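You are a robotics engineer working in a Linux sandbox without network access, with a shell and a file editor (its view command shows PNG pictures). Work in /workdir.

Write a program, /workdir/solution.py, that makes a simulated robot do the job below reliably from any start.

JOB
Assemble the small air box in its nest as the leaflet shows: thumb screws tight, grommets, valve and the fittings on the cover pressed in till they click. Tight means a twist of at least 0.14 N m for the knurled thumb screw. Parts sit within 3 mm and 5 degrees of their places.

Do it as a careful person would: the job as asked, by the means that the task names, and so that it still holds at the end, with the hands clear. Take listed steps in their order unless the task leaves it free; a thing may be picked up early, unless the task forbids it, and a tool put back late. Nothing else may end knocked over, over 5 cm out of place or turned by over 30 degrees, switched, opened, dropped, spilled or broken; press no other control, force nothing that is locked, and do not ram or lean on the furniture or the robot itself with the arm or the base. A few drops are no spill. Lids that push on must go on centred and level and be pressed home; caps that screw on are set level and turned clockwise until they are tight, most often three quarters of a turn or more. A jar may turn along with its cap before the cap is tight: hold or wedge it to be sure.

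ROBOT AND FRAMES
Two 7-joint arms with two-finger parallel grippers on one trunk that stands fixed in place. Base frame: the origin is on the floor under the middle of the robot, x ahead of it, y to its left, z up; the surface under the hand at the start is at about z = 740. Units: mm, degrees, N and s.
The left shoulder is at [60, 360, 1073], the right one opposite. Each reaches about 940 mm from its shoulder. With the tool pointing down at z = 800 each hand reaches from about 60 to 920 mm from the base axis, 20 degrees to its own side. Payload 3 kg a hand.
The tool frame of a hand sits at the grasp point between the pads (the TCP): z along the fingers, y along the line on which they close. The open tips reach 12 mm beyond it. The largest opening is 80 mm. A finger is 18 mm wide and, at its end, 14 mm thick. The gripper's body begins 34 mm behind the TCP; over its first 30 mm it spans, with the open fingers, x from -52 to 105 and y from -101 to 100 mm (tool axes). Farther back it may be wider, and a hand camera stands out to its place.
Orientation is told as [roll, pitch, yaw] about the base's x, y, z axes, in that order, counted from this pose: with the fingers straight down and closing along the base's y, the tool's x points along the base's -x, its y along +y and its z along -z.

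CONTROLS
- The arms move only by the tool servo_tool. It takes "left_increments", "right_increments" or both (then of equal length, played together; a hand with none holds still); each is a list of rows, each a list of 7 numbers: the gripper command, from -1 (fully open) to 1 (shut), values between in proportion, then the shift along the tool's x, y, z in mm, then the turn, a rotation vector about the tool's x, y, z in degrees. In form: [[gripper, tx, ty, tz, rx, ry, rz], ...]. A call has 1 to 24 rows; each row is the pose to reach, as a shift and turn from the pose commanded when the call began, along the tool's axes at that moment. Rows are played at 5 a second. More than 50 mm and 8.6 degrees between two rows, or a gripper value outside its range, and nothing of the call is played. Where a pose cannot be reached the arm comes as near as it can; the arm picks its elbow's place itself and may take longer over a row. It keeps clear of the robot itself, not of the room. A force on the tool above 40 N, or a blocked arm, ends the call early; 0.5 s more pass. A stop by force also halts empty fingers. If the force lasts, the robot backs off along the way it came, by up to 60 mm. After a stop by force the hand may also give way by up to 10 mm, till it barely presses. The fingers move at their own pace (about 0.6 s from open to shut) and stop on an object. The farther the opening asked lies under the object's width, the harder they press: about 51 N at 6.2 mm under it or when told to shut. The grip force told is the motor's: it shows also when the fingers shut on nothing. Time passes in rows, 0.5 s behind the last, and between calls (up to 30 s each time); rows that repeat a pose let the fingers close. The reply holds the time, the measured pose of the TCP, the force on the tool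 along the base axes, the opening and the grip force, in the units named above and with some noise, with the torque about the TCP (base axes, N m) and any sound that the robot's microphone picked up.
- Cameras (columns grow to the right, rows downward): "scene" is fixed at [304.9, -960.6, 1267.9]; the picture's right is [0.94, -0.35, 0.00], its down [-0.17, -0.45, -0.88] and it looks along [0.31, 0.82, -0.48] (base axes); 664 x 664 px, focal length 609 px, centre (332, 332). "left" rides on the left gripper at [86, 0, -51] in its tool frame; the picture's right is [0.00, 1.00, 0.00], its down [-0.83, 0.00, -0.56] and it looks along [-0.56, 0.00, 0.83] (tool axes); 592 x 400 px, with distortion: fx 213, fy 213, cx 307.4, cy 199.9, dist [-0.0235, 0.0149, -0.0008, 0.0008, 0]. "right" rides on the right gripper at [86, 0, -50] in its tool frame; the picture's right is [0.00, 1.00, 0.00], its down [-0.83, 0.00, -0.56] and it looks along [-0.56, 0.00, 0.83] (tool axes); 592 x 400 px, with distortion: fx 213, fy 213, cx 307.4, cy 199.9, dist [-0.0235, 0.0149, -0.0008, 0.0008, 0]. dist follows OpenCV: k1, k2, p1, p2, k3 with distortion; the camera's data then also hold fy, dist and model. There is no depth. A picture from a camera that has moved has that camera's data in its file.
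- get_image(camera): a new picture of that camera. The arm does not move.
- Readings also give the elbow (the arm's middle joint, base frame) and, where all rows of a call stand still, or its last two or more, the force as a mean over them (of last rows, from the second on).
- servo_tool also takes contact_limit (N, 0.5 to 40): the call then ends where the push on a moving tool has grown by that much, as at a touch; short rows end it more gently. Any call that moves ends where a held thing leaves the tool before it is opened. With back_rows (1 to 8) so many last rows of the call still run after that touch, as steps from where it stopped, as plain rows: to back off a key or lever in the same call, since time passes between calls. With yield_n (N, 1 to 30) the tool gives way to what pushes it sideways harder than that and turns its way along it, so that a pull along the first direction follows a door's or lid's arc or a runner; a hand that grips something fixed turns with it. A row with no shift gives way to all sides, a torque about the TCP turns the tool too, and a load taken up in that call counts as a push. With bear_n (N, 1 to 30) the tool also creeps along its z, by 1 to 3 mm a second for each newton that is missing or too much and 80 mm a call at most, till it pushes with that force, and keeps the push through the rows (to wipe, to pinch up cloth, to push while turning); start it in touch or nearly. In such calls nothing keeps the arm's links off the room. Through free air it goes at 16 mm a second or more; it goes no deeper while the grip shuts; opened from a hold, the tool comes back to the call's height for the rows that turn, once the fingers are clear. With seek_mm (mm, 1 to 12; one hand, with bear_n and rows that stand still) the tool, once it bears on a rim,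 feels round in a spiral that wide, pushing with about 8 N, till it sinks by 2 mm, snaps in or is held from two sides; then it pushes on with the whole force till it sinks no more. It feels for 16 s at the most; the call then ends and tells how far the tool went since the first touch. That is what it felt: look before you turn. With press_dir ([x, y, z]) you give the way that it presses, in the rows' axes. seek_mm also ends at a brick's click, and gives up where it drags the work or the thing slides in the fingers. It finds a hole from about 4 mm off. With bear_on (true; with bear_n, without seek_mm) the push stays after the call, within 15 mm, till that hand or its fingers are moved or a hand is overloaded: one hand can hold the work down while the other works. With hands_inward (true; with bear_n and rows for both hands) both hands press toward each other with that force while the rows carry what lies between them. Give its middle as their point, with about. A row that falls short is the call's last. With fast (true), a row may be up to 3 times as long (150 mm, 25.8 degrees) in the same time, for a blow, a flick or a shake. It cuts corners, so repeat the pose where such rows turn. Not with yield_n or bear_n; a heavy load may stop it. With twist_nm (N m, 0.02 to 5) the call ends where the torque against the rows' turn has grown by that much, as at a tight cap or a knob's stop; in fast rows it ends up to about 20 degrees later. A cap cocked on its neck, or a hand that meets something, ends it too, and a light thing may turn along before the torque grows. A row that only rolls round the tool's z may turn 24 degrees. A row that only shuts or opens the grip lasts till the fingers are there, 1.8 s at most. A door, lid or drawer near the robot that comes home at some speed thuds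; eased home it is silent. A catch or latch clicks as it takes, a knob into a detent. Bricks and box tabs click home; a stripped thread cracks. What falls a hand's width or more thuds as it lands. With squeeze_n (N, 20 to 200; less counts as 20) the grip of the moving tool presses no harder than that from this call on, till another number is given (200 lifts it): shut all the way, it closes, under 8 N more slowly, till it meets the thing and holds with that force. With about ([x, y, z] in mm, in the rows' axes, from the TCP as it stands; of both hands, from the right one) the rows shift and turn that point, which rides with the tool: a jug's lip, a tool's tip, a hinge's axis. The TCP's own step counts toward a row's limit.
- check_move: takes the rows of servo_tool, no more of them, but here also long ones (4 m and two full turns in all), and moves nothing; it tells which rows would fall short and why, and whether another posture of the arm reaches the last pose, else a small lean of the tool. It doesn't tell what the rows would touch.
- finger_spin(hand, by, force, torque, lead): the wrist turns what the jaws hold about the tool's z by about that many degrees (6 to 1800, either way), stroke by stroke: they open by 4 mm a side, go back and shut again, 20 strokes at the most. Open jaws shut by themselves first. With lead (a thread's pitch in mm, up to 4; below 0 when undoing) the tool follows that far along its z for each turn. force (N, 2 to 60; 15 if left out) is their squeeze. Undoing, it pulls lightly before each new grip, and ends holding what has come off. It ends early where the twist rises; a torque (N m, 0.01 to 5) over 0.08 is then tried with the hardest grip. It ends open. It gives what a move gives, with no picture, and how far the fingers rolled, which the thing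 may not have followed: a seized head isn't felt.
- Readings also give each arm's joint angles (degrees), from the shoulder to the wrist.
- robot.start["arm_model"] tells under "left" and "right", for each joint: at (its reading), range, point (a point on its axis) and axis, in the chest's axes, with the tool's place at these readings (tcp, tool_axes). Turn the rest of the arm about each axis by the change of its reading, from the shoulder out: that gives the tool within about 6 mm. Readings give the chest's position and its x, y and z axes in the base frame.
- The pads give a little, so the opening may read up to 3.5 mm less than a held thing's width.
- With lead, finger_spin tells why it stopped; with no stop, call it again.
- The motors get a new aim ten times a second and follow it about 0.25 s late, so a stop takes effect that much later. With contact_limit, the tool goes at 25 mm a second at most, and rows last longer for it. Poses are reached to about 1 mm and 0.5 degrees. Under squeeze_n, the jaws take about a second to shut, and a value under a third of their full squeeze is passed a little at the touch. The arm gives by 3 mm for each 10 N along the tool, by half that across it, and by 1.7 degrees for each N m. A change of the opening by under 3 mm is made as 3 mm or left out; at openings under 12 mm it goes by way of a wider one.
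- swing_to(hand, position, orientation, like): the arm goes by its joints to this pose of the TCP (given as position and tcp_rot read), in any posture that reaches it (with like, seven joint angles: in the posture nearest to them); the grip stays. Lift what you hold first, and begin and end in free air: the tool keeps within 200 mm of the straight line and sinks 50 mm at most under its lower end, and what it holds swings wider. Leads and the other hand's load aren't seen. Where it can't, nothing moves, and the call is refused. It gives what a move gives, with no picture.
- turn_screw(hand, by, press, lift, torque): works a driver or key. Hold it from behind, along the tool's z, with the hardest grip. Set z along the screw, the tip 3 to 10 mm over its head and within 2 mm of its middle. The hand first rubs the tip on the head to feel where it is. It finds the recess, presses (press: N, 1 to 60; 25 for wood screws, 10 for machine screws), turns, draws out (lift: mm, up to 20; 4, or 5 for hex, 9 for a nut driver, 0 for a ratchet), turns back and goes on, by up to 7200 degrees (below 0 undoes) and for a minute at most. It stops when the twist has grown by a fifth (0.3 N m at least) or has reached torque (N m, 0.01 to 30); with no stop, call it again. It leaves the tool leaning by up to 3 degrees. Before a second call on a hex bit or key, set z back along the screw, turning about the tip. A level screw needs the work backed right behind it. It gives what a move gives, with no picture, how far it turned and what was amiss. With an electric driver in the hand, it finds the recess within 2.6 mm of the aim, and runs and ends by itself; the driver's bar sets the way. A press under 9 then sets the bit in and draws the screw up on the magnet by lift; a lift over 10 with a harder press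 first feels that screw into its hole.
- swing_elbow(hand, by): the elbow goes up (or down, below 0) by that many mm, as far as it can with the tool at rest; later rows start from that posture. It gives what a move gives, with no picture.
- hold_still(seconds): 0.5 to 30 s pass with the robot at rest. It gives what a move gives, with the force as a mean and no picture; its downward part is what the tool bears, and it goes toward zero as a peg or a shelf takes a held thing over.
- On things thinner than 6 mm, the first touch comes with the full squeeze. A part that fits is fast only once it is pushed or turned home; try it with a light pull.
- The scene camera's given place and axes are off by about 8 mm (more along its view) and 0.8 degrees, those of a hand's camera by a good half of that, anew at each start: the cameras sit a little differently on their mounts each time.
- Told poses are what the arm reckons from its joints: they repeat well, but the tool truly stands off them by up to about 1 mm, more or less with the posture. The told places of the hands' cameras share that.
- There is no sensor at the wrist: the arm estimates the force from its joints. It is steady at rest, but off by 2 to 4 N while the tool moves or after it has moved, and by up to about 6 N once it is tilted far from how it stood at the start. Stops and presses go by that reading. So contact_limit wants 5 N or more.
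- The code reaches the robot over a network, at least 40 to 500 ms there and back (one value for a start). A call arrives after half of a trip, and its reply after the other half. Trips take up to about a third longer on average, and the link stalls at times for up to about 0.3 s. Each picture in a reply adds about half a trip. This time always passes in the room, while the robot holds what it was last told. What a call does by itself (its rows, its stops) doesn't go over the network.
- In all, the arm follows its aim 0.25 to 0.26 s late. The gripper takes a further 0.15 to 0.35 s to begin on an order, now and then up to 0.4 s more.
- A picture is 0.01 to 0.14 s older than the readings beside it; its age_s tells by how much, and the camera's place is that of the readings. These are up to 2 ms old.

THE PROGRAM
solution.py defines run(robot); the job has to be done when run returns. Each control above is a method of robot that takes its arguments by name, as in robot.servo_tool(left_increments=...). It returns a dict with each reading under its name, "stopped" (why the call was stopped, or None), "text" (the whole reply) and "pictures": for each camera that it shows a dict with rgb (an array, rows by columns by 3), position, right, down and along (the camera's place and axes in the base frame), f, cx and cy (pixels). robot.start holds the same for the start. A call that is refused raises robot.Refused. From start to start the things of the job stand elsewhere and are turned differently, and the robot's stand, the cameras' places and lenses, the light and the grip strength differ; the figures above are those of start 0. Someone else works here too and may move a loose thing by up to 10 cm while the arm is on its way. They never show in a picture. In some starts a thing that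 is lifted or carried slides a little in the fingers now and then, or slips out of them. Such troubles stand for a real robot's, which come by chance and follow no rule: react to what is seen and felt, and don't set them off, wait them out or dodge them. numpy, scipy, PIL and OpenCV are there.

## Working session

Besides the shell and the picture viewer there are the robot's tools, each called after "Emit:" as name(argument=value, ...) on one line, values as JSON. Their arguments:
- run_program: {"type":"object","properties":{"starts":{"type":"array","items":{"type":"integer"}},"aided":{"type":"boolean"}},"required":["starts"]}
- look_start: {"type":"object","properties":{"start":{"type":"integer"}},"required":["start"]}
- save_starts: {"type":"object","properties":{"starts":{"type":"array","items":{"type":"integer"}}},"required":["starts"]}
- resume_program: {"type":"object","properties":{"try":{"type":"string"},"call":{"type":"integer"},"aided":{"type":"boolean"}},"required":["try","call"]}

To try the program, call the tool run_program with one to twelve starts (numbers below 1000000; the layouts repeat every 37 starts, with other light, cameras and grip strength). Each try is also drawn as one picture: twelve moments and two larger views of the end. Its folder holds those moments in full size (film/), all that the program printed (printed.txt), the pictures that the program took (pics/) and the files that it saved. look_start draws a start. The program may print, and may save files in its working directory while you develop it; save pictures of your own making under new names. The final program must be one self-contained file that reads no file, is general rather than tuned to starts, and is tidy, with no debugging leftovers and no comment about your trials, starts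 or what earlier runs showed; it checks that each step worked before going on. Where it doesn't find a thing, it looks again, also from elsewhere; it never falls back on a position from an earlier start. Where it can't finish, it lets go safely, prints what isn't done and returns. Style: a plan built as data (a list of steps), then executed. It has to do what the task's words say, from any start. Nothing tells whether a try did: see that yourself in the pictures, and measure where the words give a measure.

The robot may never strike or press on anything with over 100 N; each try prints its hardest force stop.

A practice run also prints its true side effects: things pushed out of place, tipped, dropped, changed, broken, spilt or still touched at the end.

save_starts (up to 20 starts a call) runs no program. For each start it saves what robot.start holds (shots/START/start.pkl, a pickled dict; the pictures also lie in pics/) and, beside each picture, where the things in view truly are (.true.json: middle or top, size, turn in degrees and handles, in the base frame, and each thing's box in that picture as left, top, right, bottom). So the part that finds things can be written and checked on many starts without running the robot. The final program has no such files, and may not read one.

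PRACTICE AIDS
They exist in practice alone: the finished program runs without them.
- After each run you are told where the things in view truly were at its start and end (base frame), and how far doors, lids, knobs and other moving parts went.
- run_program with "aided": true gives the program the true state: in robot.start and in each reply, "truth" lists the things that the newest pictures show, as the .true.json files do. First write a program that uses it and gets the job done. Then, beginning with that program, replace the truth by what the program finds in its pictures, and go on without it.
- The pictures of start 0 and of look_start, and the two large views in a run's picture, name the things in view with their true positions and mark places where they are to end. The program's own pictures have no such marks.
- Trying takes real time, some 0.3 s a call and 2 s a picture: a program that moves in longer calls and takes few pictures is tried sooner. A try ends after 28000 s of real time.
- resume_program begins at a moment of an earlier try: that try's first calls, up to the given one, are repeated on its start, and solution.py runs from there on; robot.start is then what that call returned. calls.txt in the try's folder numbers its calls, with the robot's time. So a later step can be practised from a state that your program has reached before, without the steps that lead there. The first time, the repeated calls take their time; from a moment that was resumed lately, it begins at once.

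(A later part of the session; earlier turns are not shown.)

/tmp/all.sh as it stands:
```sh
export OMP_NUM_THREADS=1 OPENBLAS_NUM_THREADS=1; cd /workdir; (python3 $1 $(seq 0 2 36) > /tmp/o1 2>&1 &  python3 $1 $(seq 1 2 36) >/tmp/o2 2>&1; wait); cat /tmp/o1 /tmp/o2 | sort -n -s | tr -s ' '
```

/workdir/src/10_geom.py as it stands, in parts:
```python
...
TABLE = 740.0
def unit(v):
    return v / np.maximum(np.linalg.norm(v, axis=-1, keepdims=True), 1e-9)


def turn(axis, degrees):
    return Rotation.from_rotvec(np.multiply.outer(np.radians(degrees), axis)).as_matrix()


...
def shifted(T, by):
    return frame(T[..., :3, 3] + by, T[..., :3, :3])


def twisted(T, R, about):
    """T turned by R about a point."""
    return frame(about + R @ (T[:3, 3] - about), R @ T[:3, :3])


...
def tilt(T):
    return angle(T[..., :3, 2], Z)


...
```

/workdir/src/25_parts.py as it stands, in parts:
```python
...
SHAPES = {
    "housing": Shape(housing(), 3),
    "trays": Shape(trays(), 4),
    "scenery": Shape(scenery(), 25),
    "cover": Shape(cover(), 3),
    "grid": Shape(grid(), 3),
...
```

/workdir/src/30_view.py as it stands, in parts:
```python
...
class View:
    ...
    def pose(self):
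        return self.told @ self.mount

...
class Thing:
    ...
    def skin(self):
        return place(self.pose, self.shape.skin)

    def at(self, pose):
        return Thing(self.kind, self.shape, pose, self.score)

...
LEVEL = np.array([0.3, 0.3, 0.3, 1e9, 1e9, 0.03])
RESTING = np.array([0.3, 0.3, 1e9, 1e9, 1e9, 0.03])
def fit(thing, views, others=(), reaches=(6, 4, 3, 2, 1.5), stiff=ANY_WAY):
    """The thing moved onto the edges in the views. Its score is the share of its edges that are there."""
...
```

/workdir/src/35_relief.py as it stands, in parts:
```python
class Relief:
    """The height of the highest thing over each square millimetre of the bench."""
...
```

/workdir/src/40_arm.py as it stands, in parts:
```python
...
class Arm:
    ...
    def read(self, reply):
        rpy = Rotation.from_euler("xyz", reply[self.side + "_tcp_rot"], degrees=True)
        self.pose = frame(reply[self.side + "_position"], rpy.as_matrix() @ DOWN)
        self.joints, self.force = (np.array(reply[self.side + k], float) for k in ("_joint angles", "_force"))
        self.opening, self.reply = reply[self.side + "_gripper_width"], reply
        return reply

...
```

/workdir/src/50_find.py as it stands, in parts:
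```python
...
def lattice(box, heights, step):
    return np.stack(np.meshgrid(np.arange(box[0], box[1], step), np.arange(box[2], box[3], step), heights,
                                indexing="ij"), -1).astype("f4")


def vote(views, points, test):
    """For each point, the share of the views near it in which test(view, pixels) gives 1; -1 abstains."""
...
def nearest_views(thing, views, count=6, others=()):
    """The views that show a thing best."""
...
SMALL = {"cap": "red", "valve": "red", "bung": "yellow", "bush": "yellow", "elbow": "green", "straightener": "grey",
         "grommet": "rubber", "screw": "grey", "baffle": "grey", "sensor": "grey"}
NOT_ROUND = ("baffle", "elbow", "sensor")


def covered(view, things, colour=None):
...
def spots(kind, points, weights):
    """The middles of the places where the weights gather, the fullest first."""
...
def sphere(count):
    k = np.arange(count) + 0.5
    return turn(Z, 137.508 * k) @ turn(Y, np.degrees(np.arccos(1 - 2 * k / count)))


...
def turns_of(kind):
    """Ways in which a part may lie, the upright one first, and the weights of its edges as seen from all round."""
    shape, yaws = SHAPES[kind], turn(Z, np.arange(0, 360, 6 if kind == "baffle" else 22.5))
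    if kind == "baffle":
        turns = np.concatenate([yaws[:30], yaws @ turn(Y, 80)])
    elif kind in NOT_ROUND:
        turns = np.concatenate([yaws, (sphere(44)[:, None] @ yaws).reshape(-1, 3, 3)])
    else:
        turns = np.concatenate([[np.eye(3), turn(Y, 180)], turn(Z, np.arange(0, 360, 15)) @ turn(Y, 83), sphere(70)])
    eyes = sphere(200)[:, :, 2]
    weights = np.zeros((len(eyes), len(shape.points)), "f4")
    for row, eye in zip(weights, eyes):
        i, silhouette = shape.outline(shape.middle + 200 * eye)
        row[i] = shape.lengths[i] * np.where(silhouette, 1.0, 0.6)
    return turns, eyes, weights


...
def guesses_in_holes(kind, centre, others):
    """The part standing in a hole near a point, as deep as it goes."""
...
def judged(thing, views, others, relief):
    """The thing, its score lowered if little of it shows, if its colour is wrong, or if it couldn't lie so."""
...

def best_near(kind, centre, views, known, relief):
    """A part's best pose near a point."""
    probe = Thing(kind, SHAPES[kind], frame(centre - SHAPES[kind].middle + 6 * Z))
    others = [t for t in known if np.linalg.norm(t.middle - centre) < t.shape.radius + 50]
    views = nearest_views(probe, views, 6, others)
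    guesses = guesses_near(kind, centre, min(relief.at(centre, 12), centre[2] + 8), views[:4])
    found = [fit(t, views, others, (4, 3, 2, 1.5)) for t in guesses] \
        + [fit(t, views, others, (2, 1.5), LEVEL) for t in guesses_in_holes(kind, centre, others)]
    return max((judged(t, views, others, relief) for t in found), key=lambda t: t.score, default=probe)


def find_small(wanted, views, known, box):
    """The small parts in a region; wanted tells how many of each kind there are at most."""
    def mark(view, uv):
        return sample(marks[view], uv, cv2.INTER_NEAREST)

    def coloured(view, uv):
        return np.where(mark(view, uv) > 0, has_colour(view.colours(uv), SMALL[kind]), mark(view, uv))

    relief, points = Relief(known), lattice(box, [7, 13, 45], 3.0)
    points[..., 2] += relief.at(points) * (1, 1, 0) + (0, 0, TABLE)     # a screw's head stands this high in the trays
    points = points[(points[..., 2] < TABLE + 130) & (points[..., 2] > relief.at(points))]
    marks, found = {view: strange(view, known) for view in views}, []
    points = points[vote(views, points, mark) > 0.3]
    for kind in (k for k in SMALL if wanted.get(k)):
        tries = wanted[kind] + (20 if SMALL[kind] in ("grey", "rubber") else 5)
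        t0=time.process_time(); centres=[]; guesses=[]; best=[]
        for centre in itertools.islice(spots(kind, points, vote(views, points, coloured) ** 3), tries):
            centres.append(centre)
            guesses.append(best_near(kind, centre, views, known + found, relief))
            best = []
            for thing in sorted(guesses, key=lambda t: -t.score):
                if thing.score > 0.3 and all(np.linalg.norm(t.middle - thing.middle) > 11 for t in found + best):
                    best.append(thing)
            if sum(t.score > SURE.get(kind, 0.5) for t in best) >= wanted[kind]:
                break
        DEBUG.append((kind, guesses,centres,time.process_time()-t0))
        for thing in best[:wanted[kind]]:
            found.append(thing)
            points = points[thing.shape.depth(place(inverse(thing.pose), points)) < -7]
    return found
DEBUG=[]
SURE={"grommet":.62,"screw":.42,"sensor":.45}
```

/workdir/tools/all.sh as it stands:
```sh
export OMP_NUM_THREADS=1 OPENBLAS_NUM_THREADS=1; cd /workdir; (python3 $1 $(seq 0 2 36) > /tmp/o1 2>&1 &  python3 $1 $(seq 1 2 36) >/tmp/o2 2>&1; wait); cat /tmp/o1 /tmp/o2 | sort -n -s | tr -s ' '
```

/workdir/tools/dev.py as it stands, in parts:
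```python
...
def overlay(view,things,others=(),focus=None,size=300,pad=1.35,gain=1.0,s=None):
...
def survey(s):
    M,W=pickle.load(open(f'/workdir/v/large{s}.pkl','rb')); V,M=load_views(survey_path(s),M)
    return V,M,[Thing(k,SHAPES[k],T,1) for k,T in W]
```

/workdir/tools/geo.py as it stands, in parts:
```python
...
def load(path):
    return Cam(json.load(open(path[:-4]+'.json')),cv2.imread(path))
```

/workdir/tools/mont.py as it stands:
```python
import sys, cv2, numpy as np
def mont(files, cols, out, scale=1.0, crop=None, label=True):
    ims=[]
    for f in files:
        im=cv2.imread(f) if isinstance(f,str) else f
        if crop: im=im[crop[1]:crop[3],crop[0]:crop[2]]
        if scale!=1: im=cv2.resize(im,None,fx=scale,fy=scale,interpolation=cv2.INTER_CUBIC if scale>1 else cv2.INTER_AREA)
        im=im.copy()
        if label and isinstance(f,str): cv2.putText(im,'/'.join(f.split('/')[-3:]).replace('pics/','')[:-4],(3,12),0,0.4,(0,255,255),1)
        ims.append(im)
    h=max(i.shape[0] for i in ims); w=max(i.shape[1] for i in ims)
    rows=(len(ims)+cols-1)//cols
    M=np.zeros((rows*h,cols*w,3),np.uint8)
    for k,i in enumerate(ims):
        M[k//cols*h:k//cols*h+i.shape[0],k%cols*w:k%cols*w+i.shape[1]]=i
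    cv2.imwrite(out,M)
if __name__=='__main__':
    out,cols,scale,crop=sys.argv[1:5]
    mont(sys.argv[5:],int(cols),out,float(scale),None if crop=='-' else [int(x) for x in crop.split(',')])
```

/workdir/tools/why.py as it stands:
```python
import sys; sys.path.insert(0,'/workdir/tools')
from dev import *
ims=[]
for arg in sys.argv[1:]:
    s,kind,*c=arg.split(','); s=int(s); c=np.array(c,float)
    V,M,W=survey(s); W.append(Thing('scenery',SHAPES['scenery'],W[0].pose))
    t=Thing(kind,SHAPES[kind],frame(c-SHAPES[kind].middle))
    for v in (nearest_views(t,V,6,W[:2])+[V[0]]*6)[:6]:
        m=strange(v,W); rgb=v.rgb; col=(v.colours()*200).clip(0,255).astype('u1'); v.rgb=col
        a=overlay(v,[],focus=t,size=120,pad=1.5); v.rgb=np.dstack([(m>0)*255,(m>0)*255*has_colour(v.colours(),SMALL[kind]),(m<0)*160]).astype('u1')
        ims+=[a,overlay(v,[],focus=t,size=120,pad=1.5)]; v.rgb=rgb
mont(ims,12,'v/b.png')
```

```bash
cd /workdir && python3 tools/why.py 1,bush,777,-339,752 6,bush,692,-100,755 32,bush,486,130,752 35,bush,722,-17,755 34,valve,760,259,749 26,screw,706,-99,765 23,grommet,778,485,758 27,grommet,720,396,758 ; cp v/b.png v/a.png; cat > /tmp/a.py <<'E'
import sys; sys.path.insert(0,'/workdir/tools')
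from dev import *
ims=[]
for s,k,c in((0,'screw',(537,214,748)),(2,'screw',(612,-164,748)),(17,'screw',(657,269,748)),(6,'screw',(856,304,751)),(7,'valve',(703,-204,748))):
    V,M,W=survey(s); D=pickle.load(open(f'v/small{s}.pkl','rb')); W.append(Thing('scenery',SHAPES['scenery'],W[0].pose))
    t=best_near(k,np.array(c,float),V,W,Relief(W)); print(t.middle-c,t.score,t.edge,tilt(t.pose))
    ims+=[overlay(v,[t],W,size=240,pad=1.3,gain=1.3) for v in nearest_views(t,V,6,W)]
mont(ims,6,'v/b.png')
for s in(1,34): print([(k,np.round(cs)) for k,_,cs,_ in pickle.load(open(f'v/dbg{s}.pkl','rb')) if k in(('bush',) if s==1 else ('cap','valve'))])
E
python3 /tmp/a.py
```

```text
[-0.22  2.22 -1.07] 0.5751819836807084 0.5751819836807084 74.1333870149681
[ 0.62 -0.26 -0.72] 0.4516745033570829 0.4516745033570829 74.40619318676053
[0.35 3.81 2.55] 0.32126152406379394 0.32126152406379394 73.62855589224075
[-2.37  1.74 -2.52] 0.3631755900909825 0.3631755900909825 84.5538115189746
[ 1.48 -1.1  -0.62] 0.46478232486944504 0.5258925935096869 92.64311132383402
[('bush', array([[ 859.,   90.,  863.],
       [ 758.,  111.,  752.],
       [ 857.,   73.,  860.],
       [ 436.,  111.,  751.],
       [ 488.,   17.,  810.],
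       [ 634.,   19.,  809.],
       [ 636., -119.,  808.],
       [ 821., -173.,  796.]]))]
[('cap', array([[ 812., -302.,  762.],
       [ 796., -286.,  769.],
       [ 835., -297.,  751.],
       [ 869.,  261.,  795.],
       [ 759.,  258.,  751.],
       [ 866.,  -39.,  790.]])), ('valve', array([[ 810., -311.,  763.],
       [ 801., -294.,  768.],
       [ 822., -300.,  760.],
       [ 795., -308.,  767.],
       [ 815., -285.,  764.],
       [ 825., -314.,  752.]]))]
```

View /workdir/v/a.png

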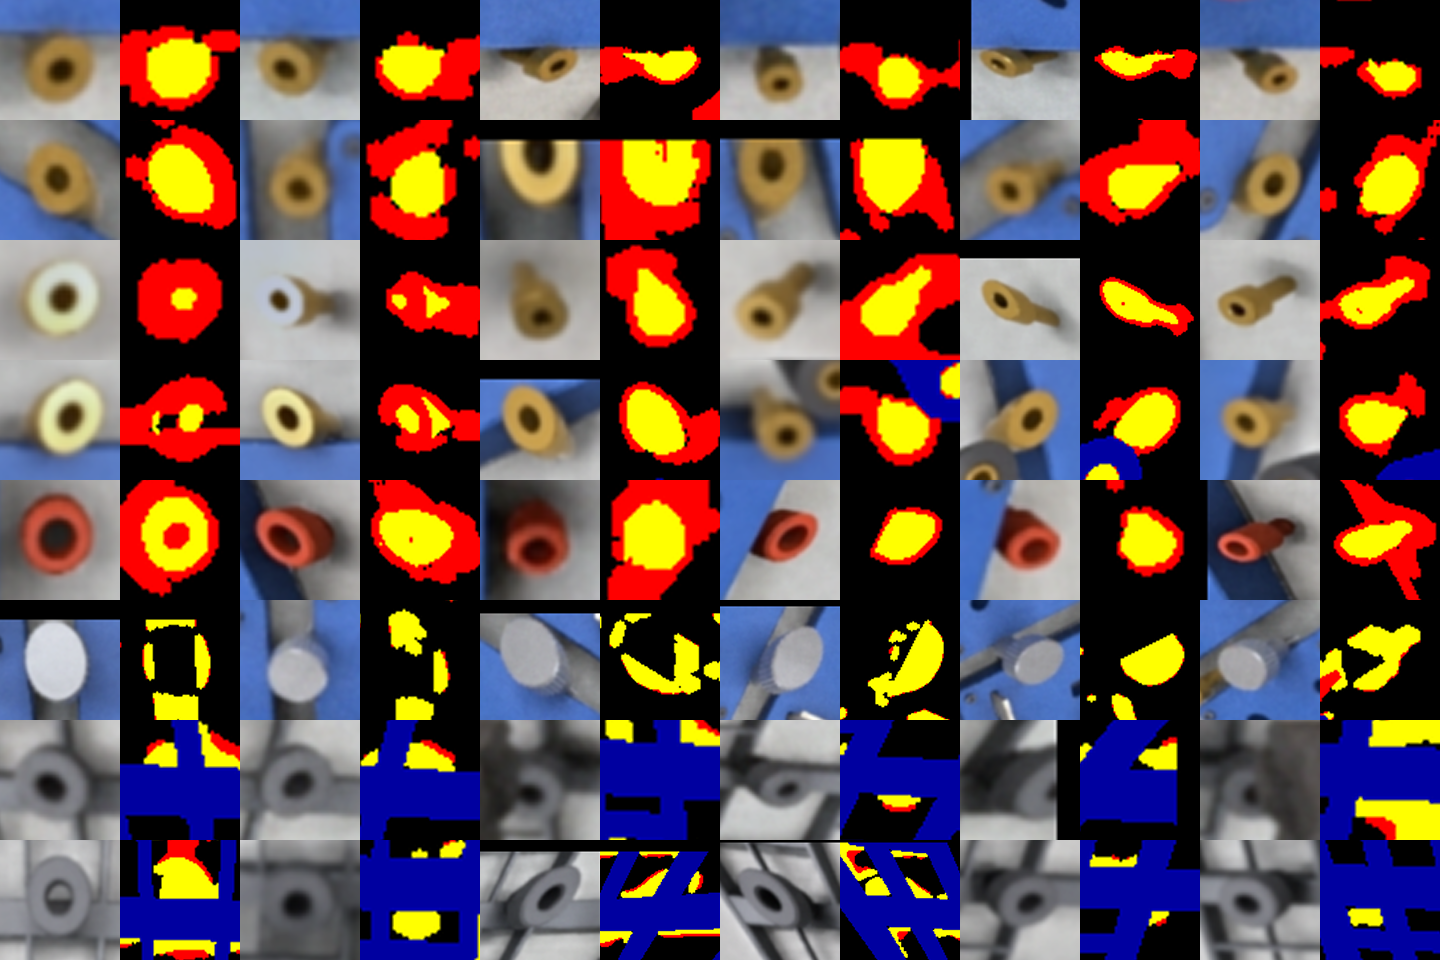

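View /workdir/v/b.png

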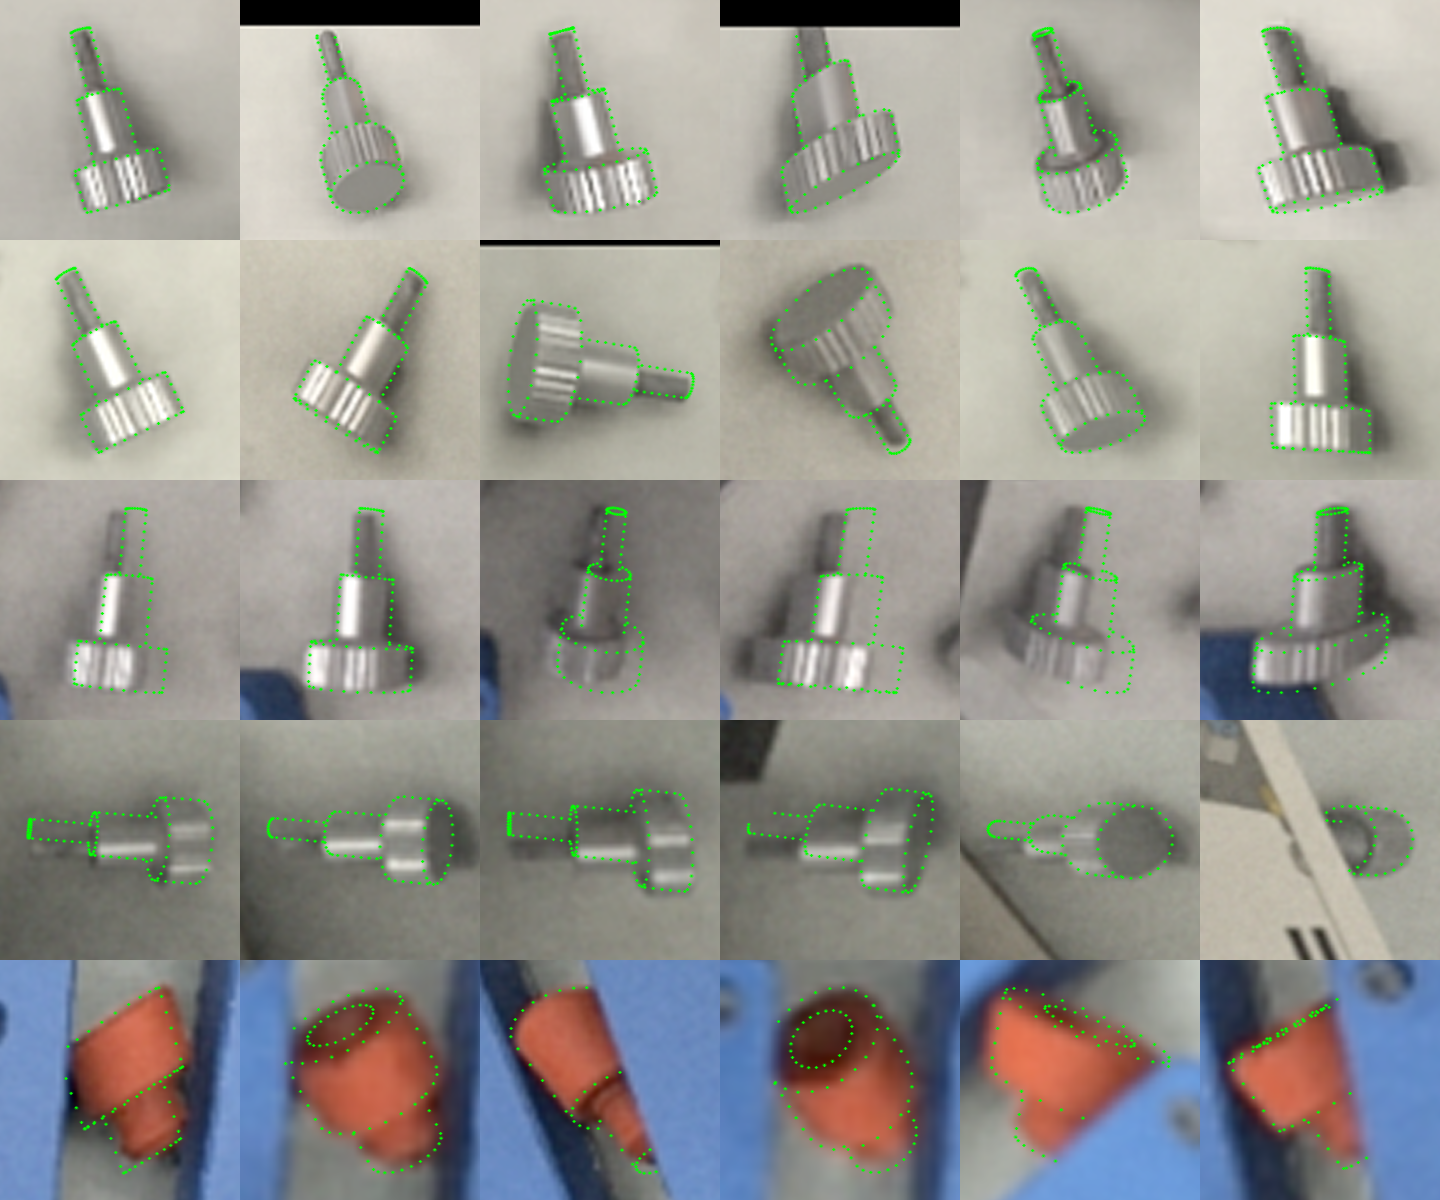

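```bash
cd /workdir && python3 - <<'E'
p='/workdir/src/50_find.py'; s=open(p).read()
s=s.replace('''NOT_ROUND = ("baffle", "elbow", "sensor")
''','''NOT_ROUND = ("baffle", "elbow", "sensor")
LYING = {"screw": (75, 90), "bush": (80, 90)}       # the tilts at which a part rests on its side, if not only at 90
''')
s=s.replace("turn(Z, np.arange(0, 360, 15)) @ turn(Y, 83), sphere(70)])","sphere(70),\n                                *(turn(Z, np.arange(0, 360, 12)) @ turn(Y, a) for a in LYING.get(kind, [90]))])")
s=s.replace('''    found = [fit(t, views, others, (4, 3, 2, 1.5)) for t in guesses] \\
        + [fit(t, views, others, (2, 1.5), LEVEL) for t in guesses_in_holes(kind, centre, others)]
    return max((judged(t, views, others, relief) for t in found), key=lambda t: t.score, default=probe)
''','''    found = [fit(t, views, others, (4, 3, 2, 1.5)) for t in guesses] \\
        + [fit(t, views, others, (2, 1.5), LEVEL) for t in guesses_in_holes(kind, centre, others)]
    best = max((judged(t, views, others, relief) for t in found), key=lambda t: t.score, default=probe)
    return at_rest(best, views, others, relief) if best.score > 0.2 else best
''')
s=s.replace('''def best_near(''','''def at_rest(thing, views, others, relief):
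    """The thing in a nearby pose in which it could rest on a level floor, if the views bear that out."""
    axis, found = thing.pose[:3, 2], [thing]
    for lean in (a for a in (0, 180, *LYING.get(thing.kind, [90])) if abs(a - tilt(thing.pose)) < 18):
        across = unit(np.cross(Z, axis + 1e-6 * X))
        rest = thing.at(twisted(thing.pose, turn(across, lean - tilt(thing.pose)), thing.middle))
        drop = np.min(rest.skin[:, 2] - relief.at(rest.skin))
        for aside in (0, -3, 3) if thing.kind in LYING and 0 < lean < 180 else (0,):
            guess = rest.at(shifted(rest.pose, aside * across - drop * Z * (abs(drop) < 4)))
            found.append(judged(fit(guess, views, others, (3, 2, 2, 1.5), RESTING if abs(drop) < 4 else LEVEL),
                                views, others, relief))
    return max(found, key=lambda t: t.score * (0.88 if t is thing else 1))


def best_near(''')
a=s.index("    relief, points = Relief(known)"); b=s.index("    marks, found =")
s=s[:a]+'''    relief, points = Relief(known), lattice(box, [7, 13, 20, 45], 3.0)
    points[..., 2] += relief.at(points) * (1, 1, 1, 0) + (0, 0, 0, TABLE)      # the last is for a screw on its tip
    points = points[(points[..., 2] > relief.at(points)) & (Relief(t for t in known if t.kind == "scenery").at(points) == TABLE)]
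'''+s[b:]
s=s.replace("(20 if SMALL[kind] in (\"grey\", \"rubber\") else 5)","(8 if kind in (\"sensor\", \"baffle\", \"elbow\") else 20)")
s=s.replace("spots(kind, points, vote(views, points, coloured) ** 3)","spots(kind, points, vote(views, points, coloured) ** 3 * np.where(points[:, 2] == TABLE + 45, 3 * (kind == \"screw\"), 1))")
s=s.replace('SURE={"grommet":.62,"screw":.42,"sensor":.45}','SURE={"grommet":.58,"screw":.42,"sensor":.4}')
open(p,'w').write(s)
E
time timeout 570 tools/all.sh tools/small.py | cut -c1-400
```

```text
0 11s min 0.46 [('bush', 16, 3), ('scre', 6, 2)] 
1 16s min 0.44 [('bung', 21, 4), ('scre', 13, 4), ('sens', 4, 2)] 
2 8s min 0.41 [] 
3 14s min 0.50 [('grom', 23, 3), ('scre', 15, 5)] 
4 11s min 0.41 [('bush', 17, 3), ('scre', 10, 2)] 
5 11s min 0.44 [('bush', 22, 3), ('scre', 9, 2)] 
6 23s min 0.34 [('cap', 6, 2), ('bush', 14, 3), ('scre', 24, 7), ('sens', 8, 5)] 
7 16s min 0.40 [('cap', 6, 3), ('grom', 23, 4), ('scre', 13, 4)] off grommet[645.0, -4.0, 753.0] d1 t164/151 0.52 | off valve[703.0, -204.0, 748.0] d3 t162/90 0.40
8 21s min 0.37 [('cap', 7, 3), ('scre', 14, 4), ('sens', 9, 5)] 
9 17s min 0.33 [('bush', 17, 3), ('grom', 23, 4), ('scre', 14, 4)] 
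10 16s min 0.44 [('bush', 18, 3), ('grom', 23, 3), ('scre', 10, 4)] off grommet[818.0, 331.0, 749.0] d4 t32/180 0.44
11 9s min 0.51 [('scre', 7, 2)] 
12 11s min 0.46 [('scre', 12, 4)] 
13 11s min 0.40 [('scre', 15, 5)] 
14 11s min 0.44 [('bush', 12, 2), ('scre', 8, 2)] 
15 10s min 0.50 [('grom', 17, 3)] 
16 11s min 0.46 [('scre', 15, 4)] 
17 10s min 0.49 [('scre', 11, 4)] 
18 17s min 0.33 [('grom', 23, 3), ('scre', 13, 4), ('sens', 9, 5)] 
19 17s min 0.48 [('grom', 23, 3), ('scre', 13, 3), ('sens', 9, 6)] short sensor
20 18s min 0.43 [('bush', 20, 4), ('grom', 23, 3), ('scre', 9, 3), ('sens', 4, 3)] 
21 12s min 0.41 [('grom', 23, 3), ('scre', 12, 4)] 
22 12s min 0.44 [('scre', 12, 4)] 
23 17s min 0.41 [('grom', 23, 4), ('scre', 24, 7)] 
24 9s min 0.57 [] 
25 9s min 0.45 [('scre', 7, 2)] 
26 10s min 0.51 [('scre', 11, 3)] 
27 23s min 0.34 [('bung', 21, 4), ('grom', 23, 3), ('scre', 16, 5), ('sens', 9, 6)] 
28 11s min 0.37 [('grom', 23, 3)] off grommet[673.0, 199.0, 749.0] d4 t46/64 0.37
29 10s min 0.50 [('scre', 10, 3)] 
30 10s min 0.53 [('scre', 8, 3)] 
31 16s min 0.41 [('grom', 23, 3), ('scre', 7, 2), ('baff', 9, 4)] 
32 10s min 0.44 [('scre', 12, 3)] 
33 11s min 0.49 [('grom', 23, 3)] 
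34 19s min 0.46 [('cap', 8, 3), ('scre', 19, 6), ('baff', 9, 4)] short cap
35 8s min 0.47 [] 
36 12s min 0.32 [('cap', 7, 3), ('scre', 10, 3)] 
real	4m18.780s
user	7m46.960s
sys	0m23.846s
```

```bash
cd /workdir && ls . src tools exp && wc -l src/*
```

```text
.:
exp
mk.sh
pics
runs
shots
solution.py
src
start0
tools
v

exp:
base.py
e1.py
e2.py
survey.py
x.py

src:
10_geom.py
20_shape.py
25_parts.py
30_view.py
35_relief.py
40_arm.py
50_find.py

tools:
all.sh
crops.py
dev.py
geo.py
large.py
m1.py
m2.py
m3.py
mont.py
orth.py
show.py
siftcal.py
small.py
truth.py
why.py
   83 src/10_geom.py
  150 src/20_shape.py
   93 src/25_parts.py
  232 src/30_view.py
   32 src/35_relief.py
  116 src/40_arm.py
  312 src/50_find.py
 1018 total
```

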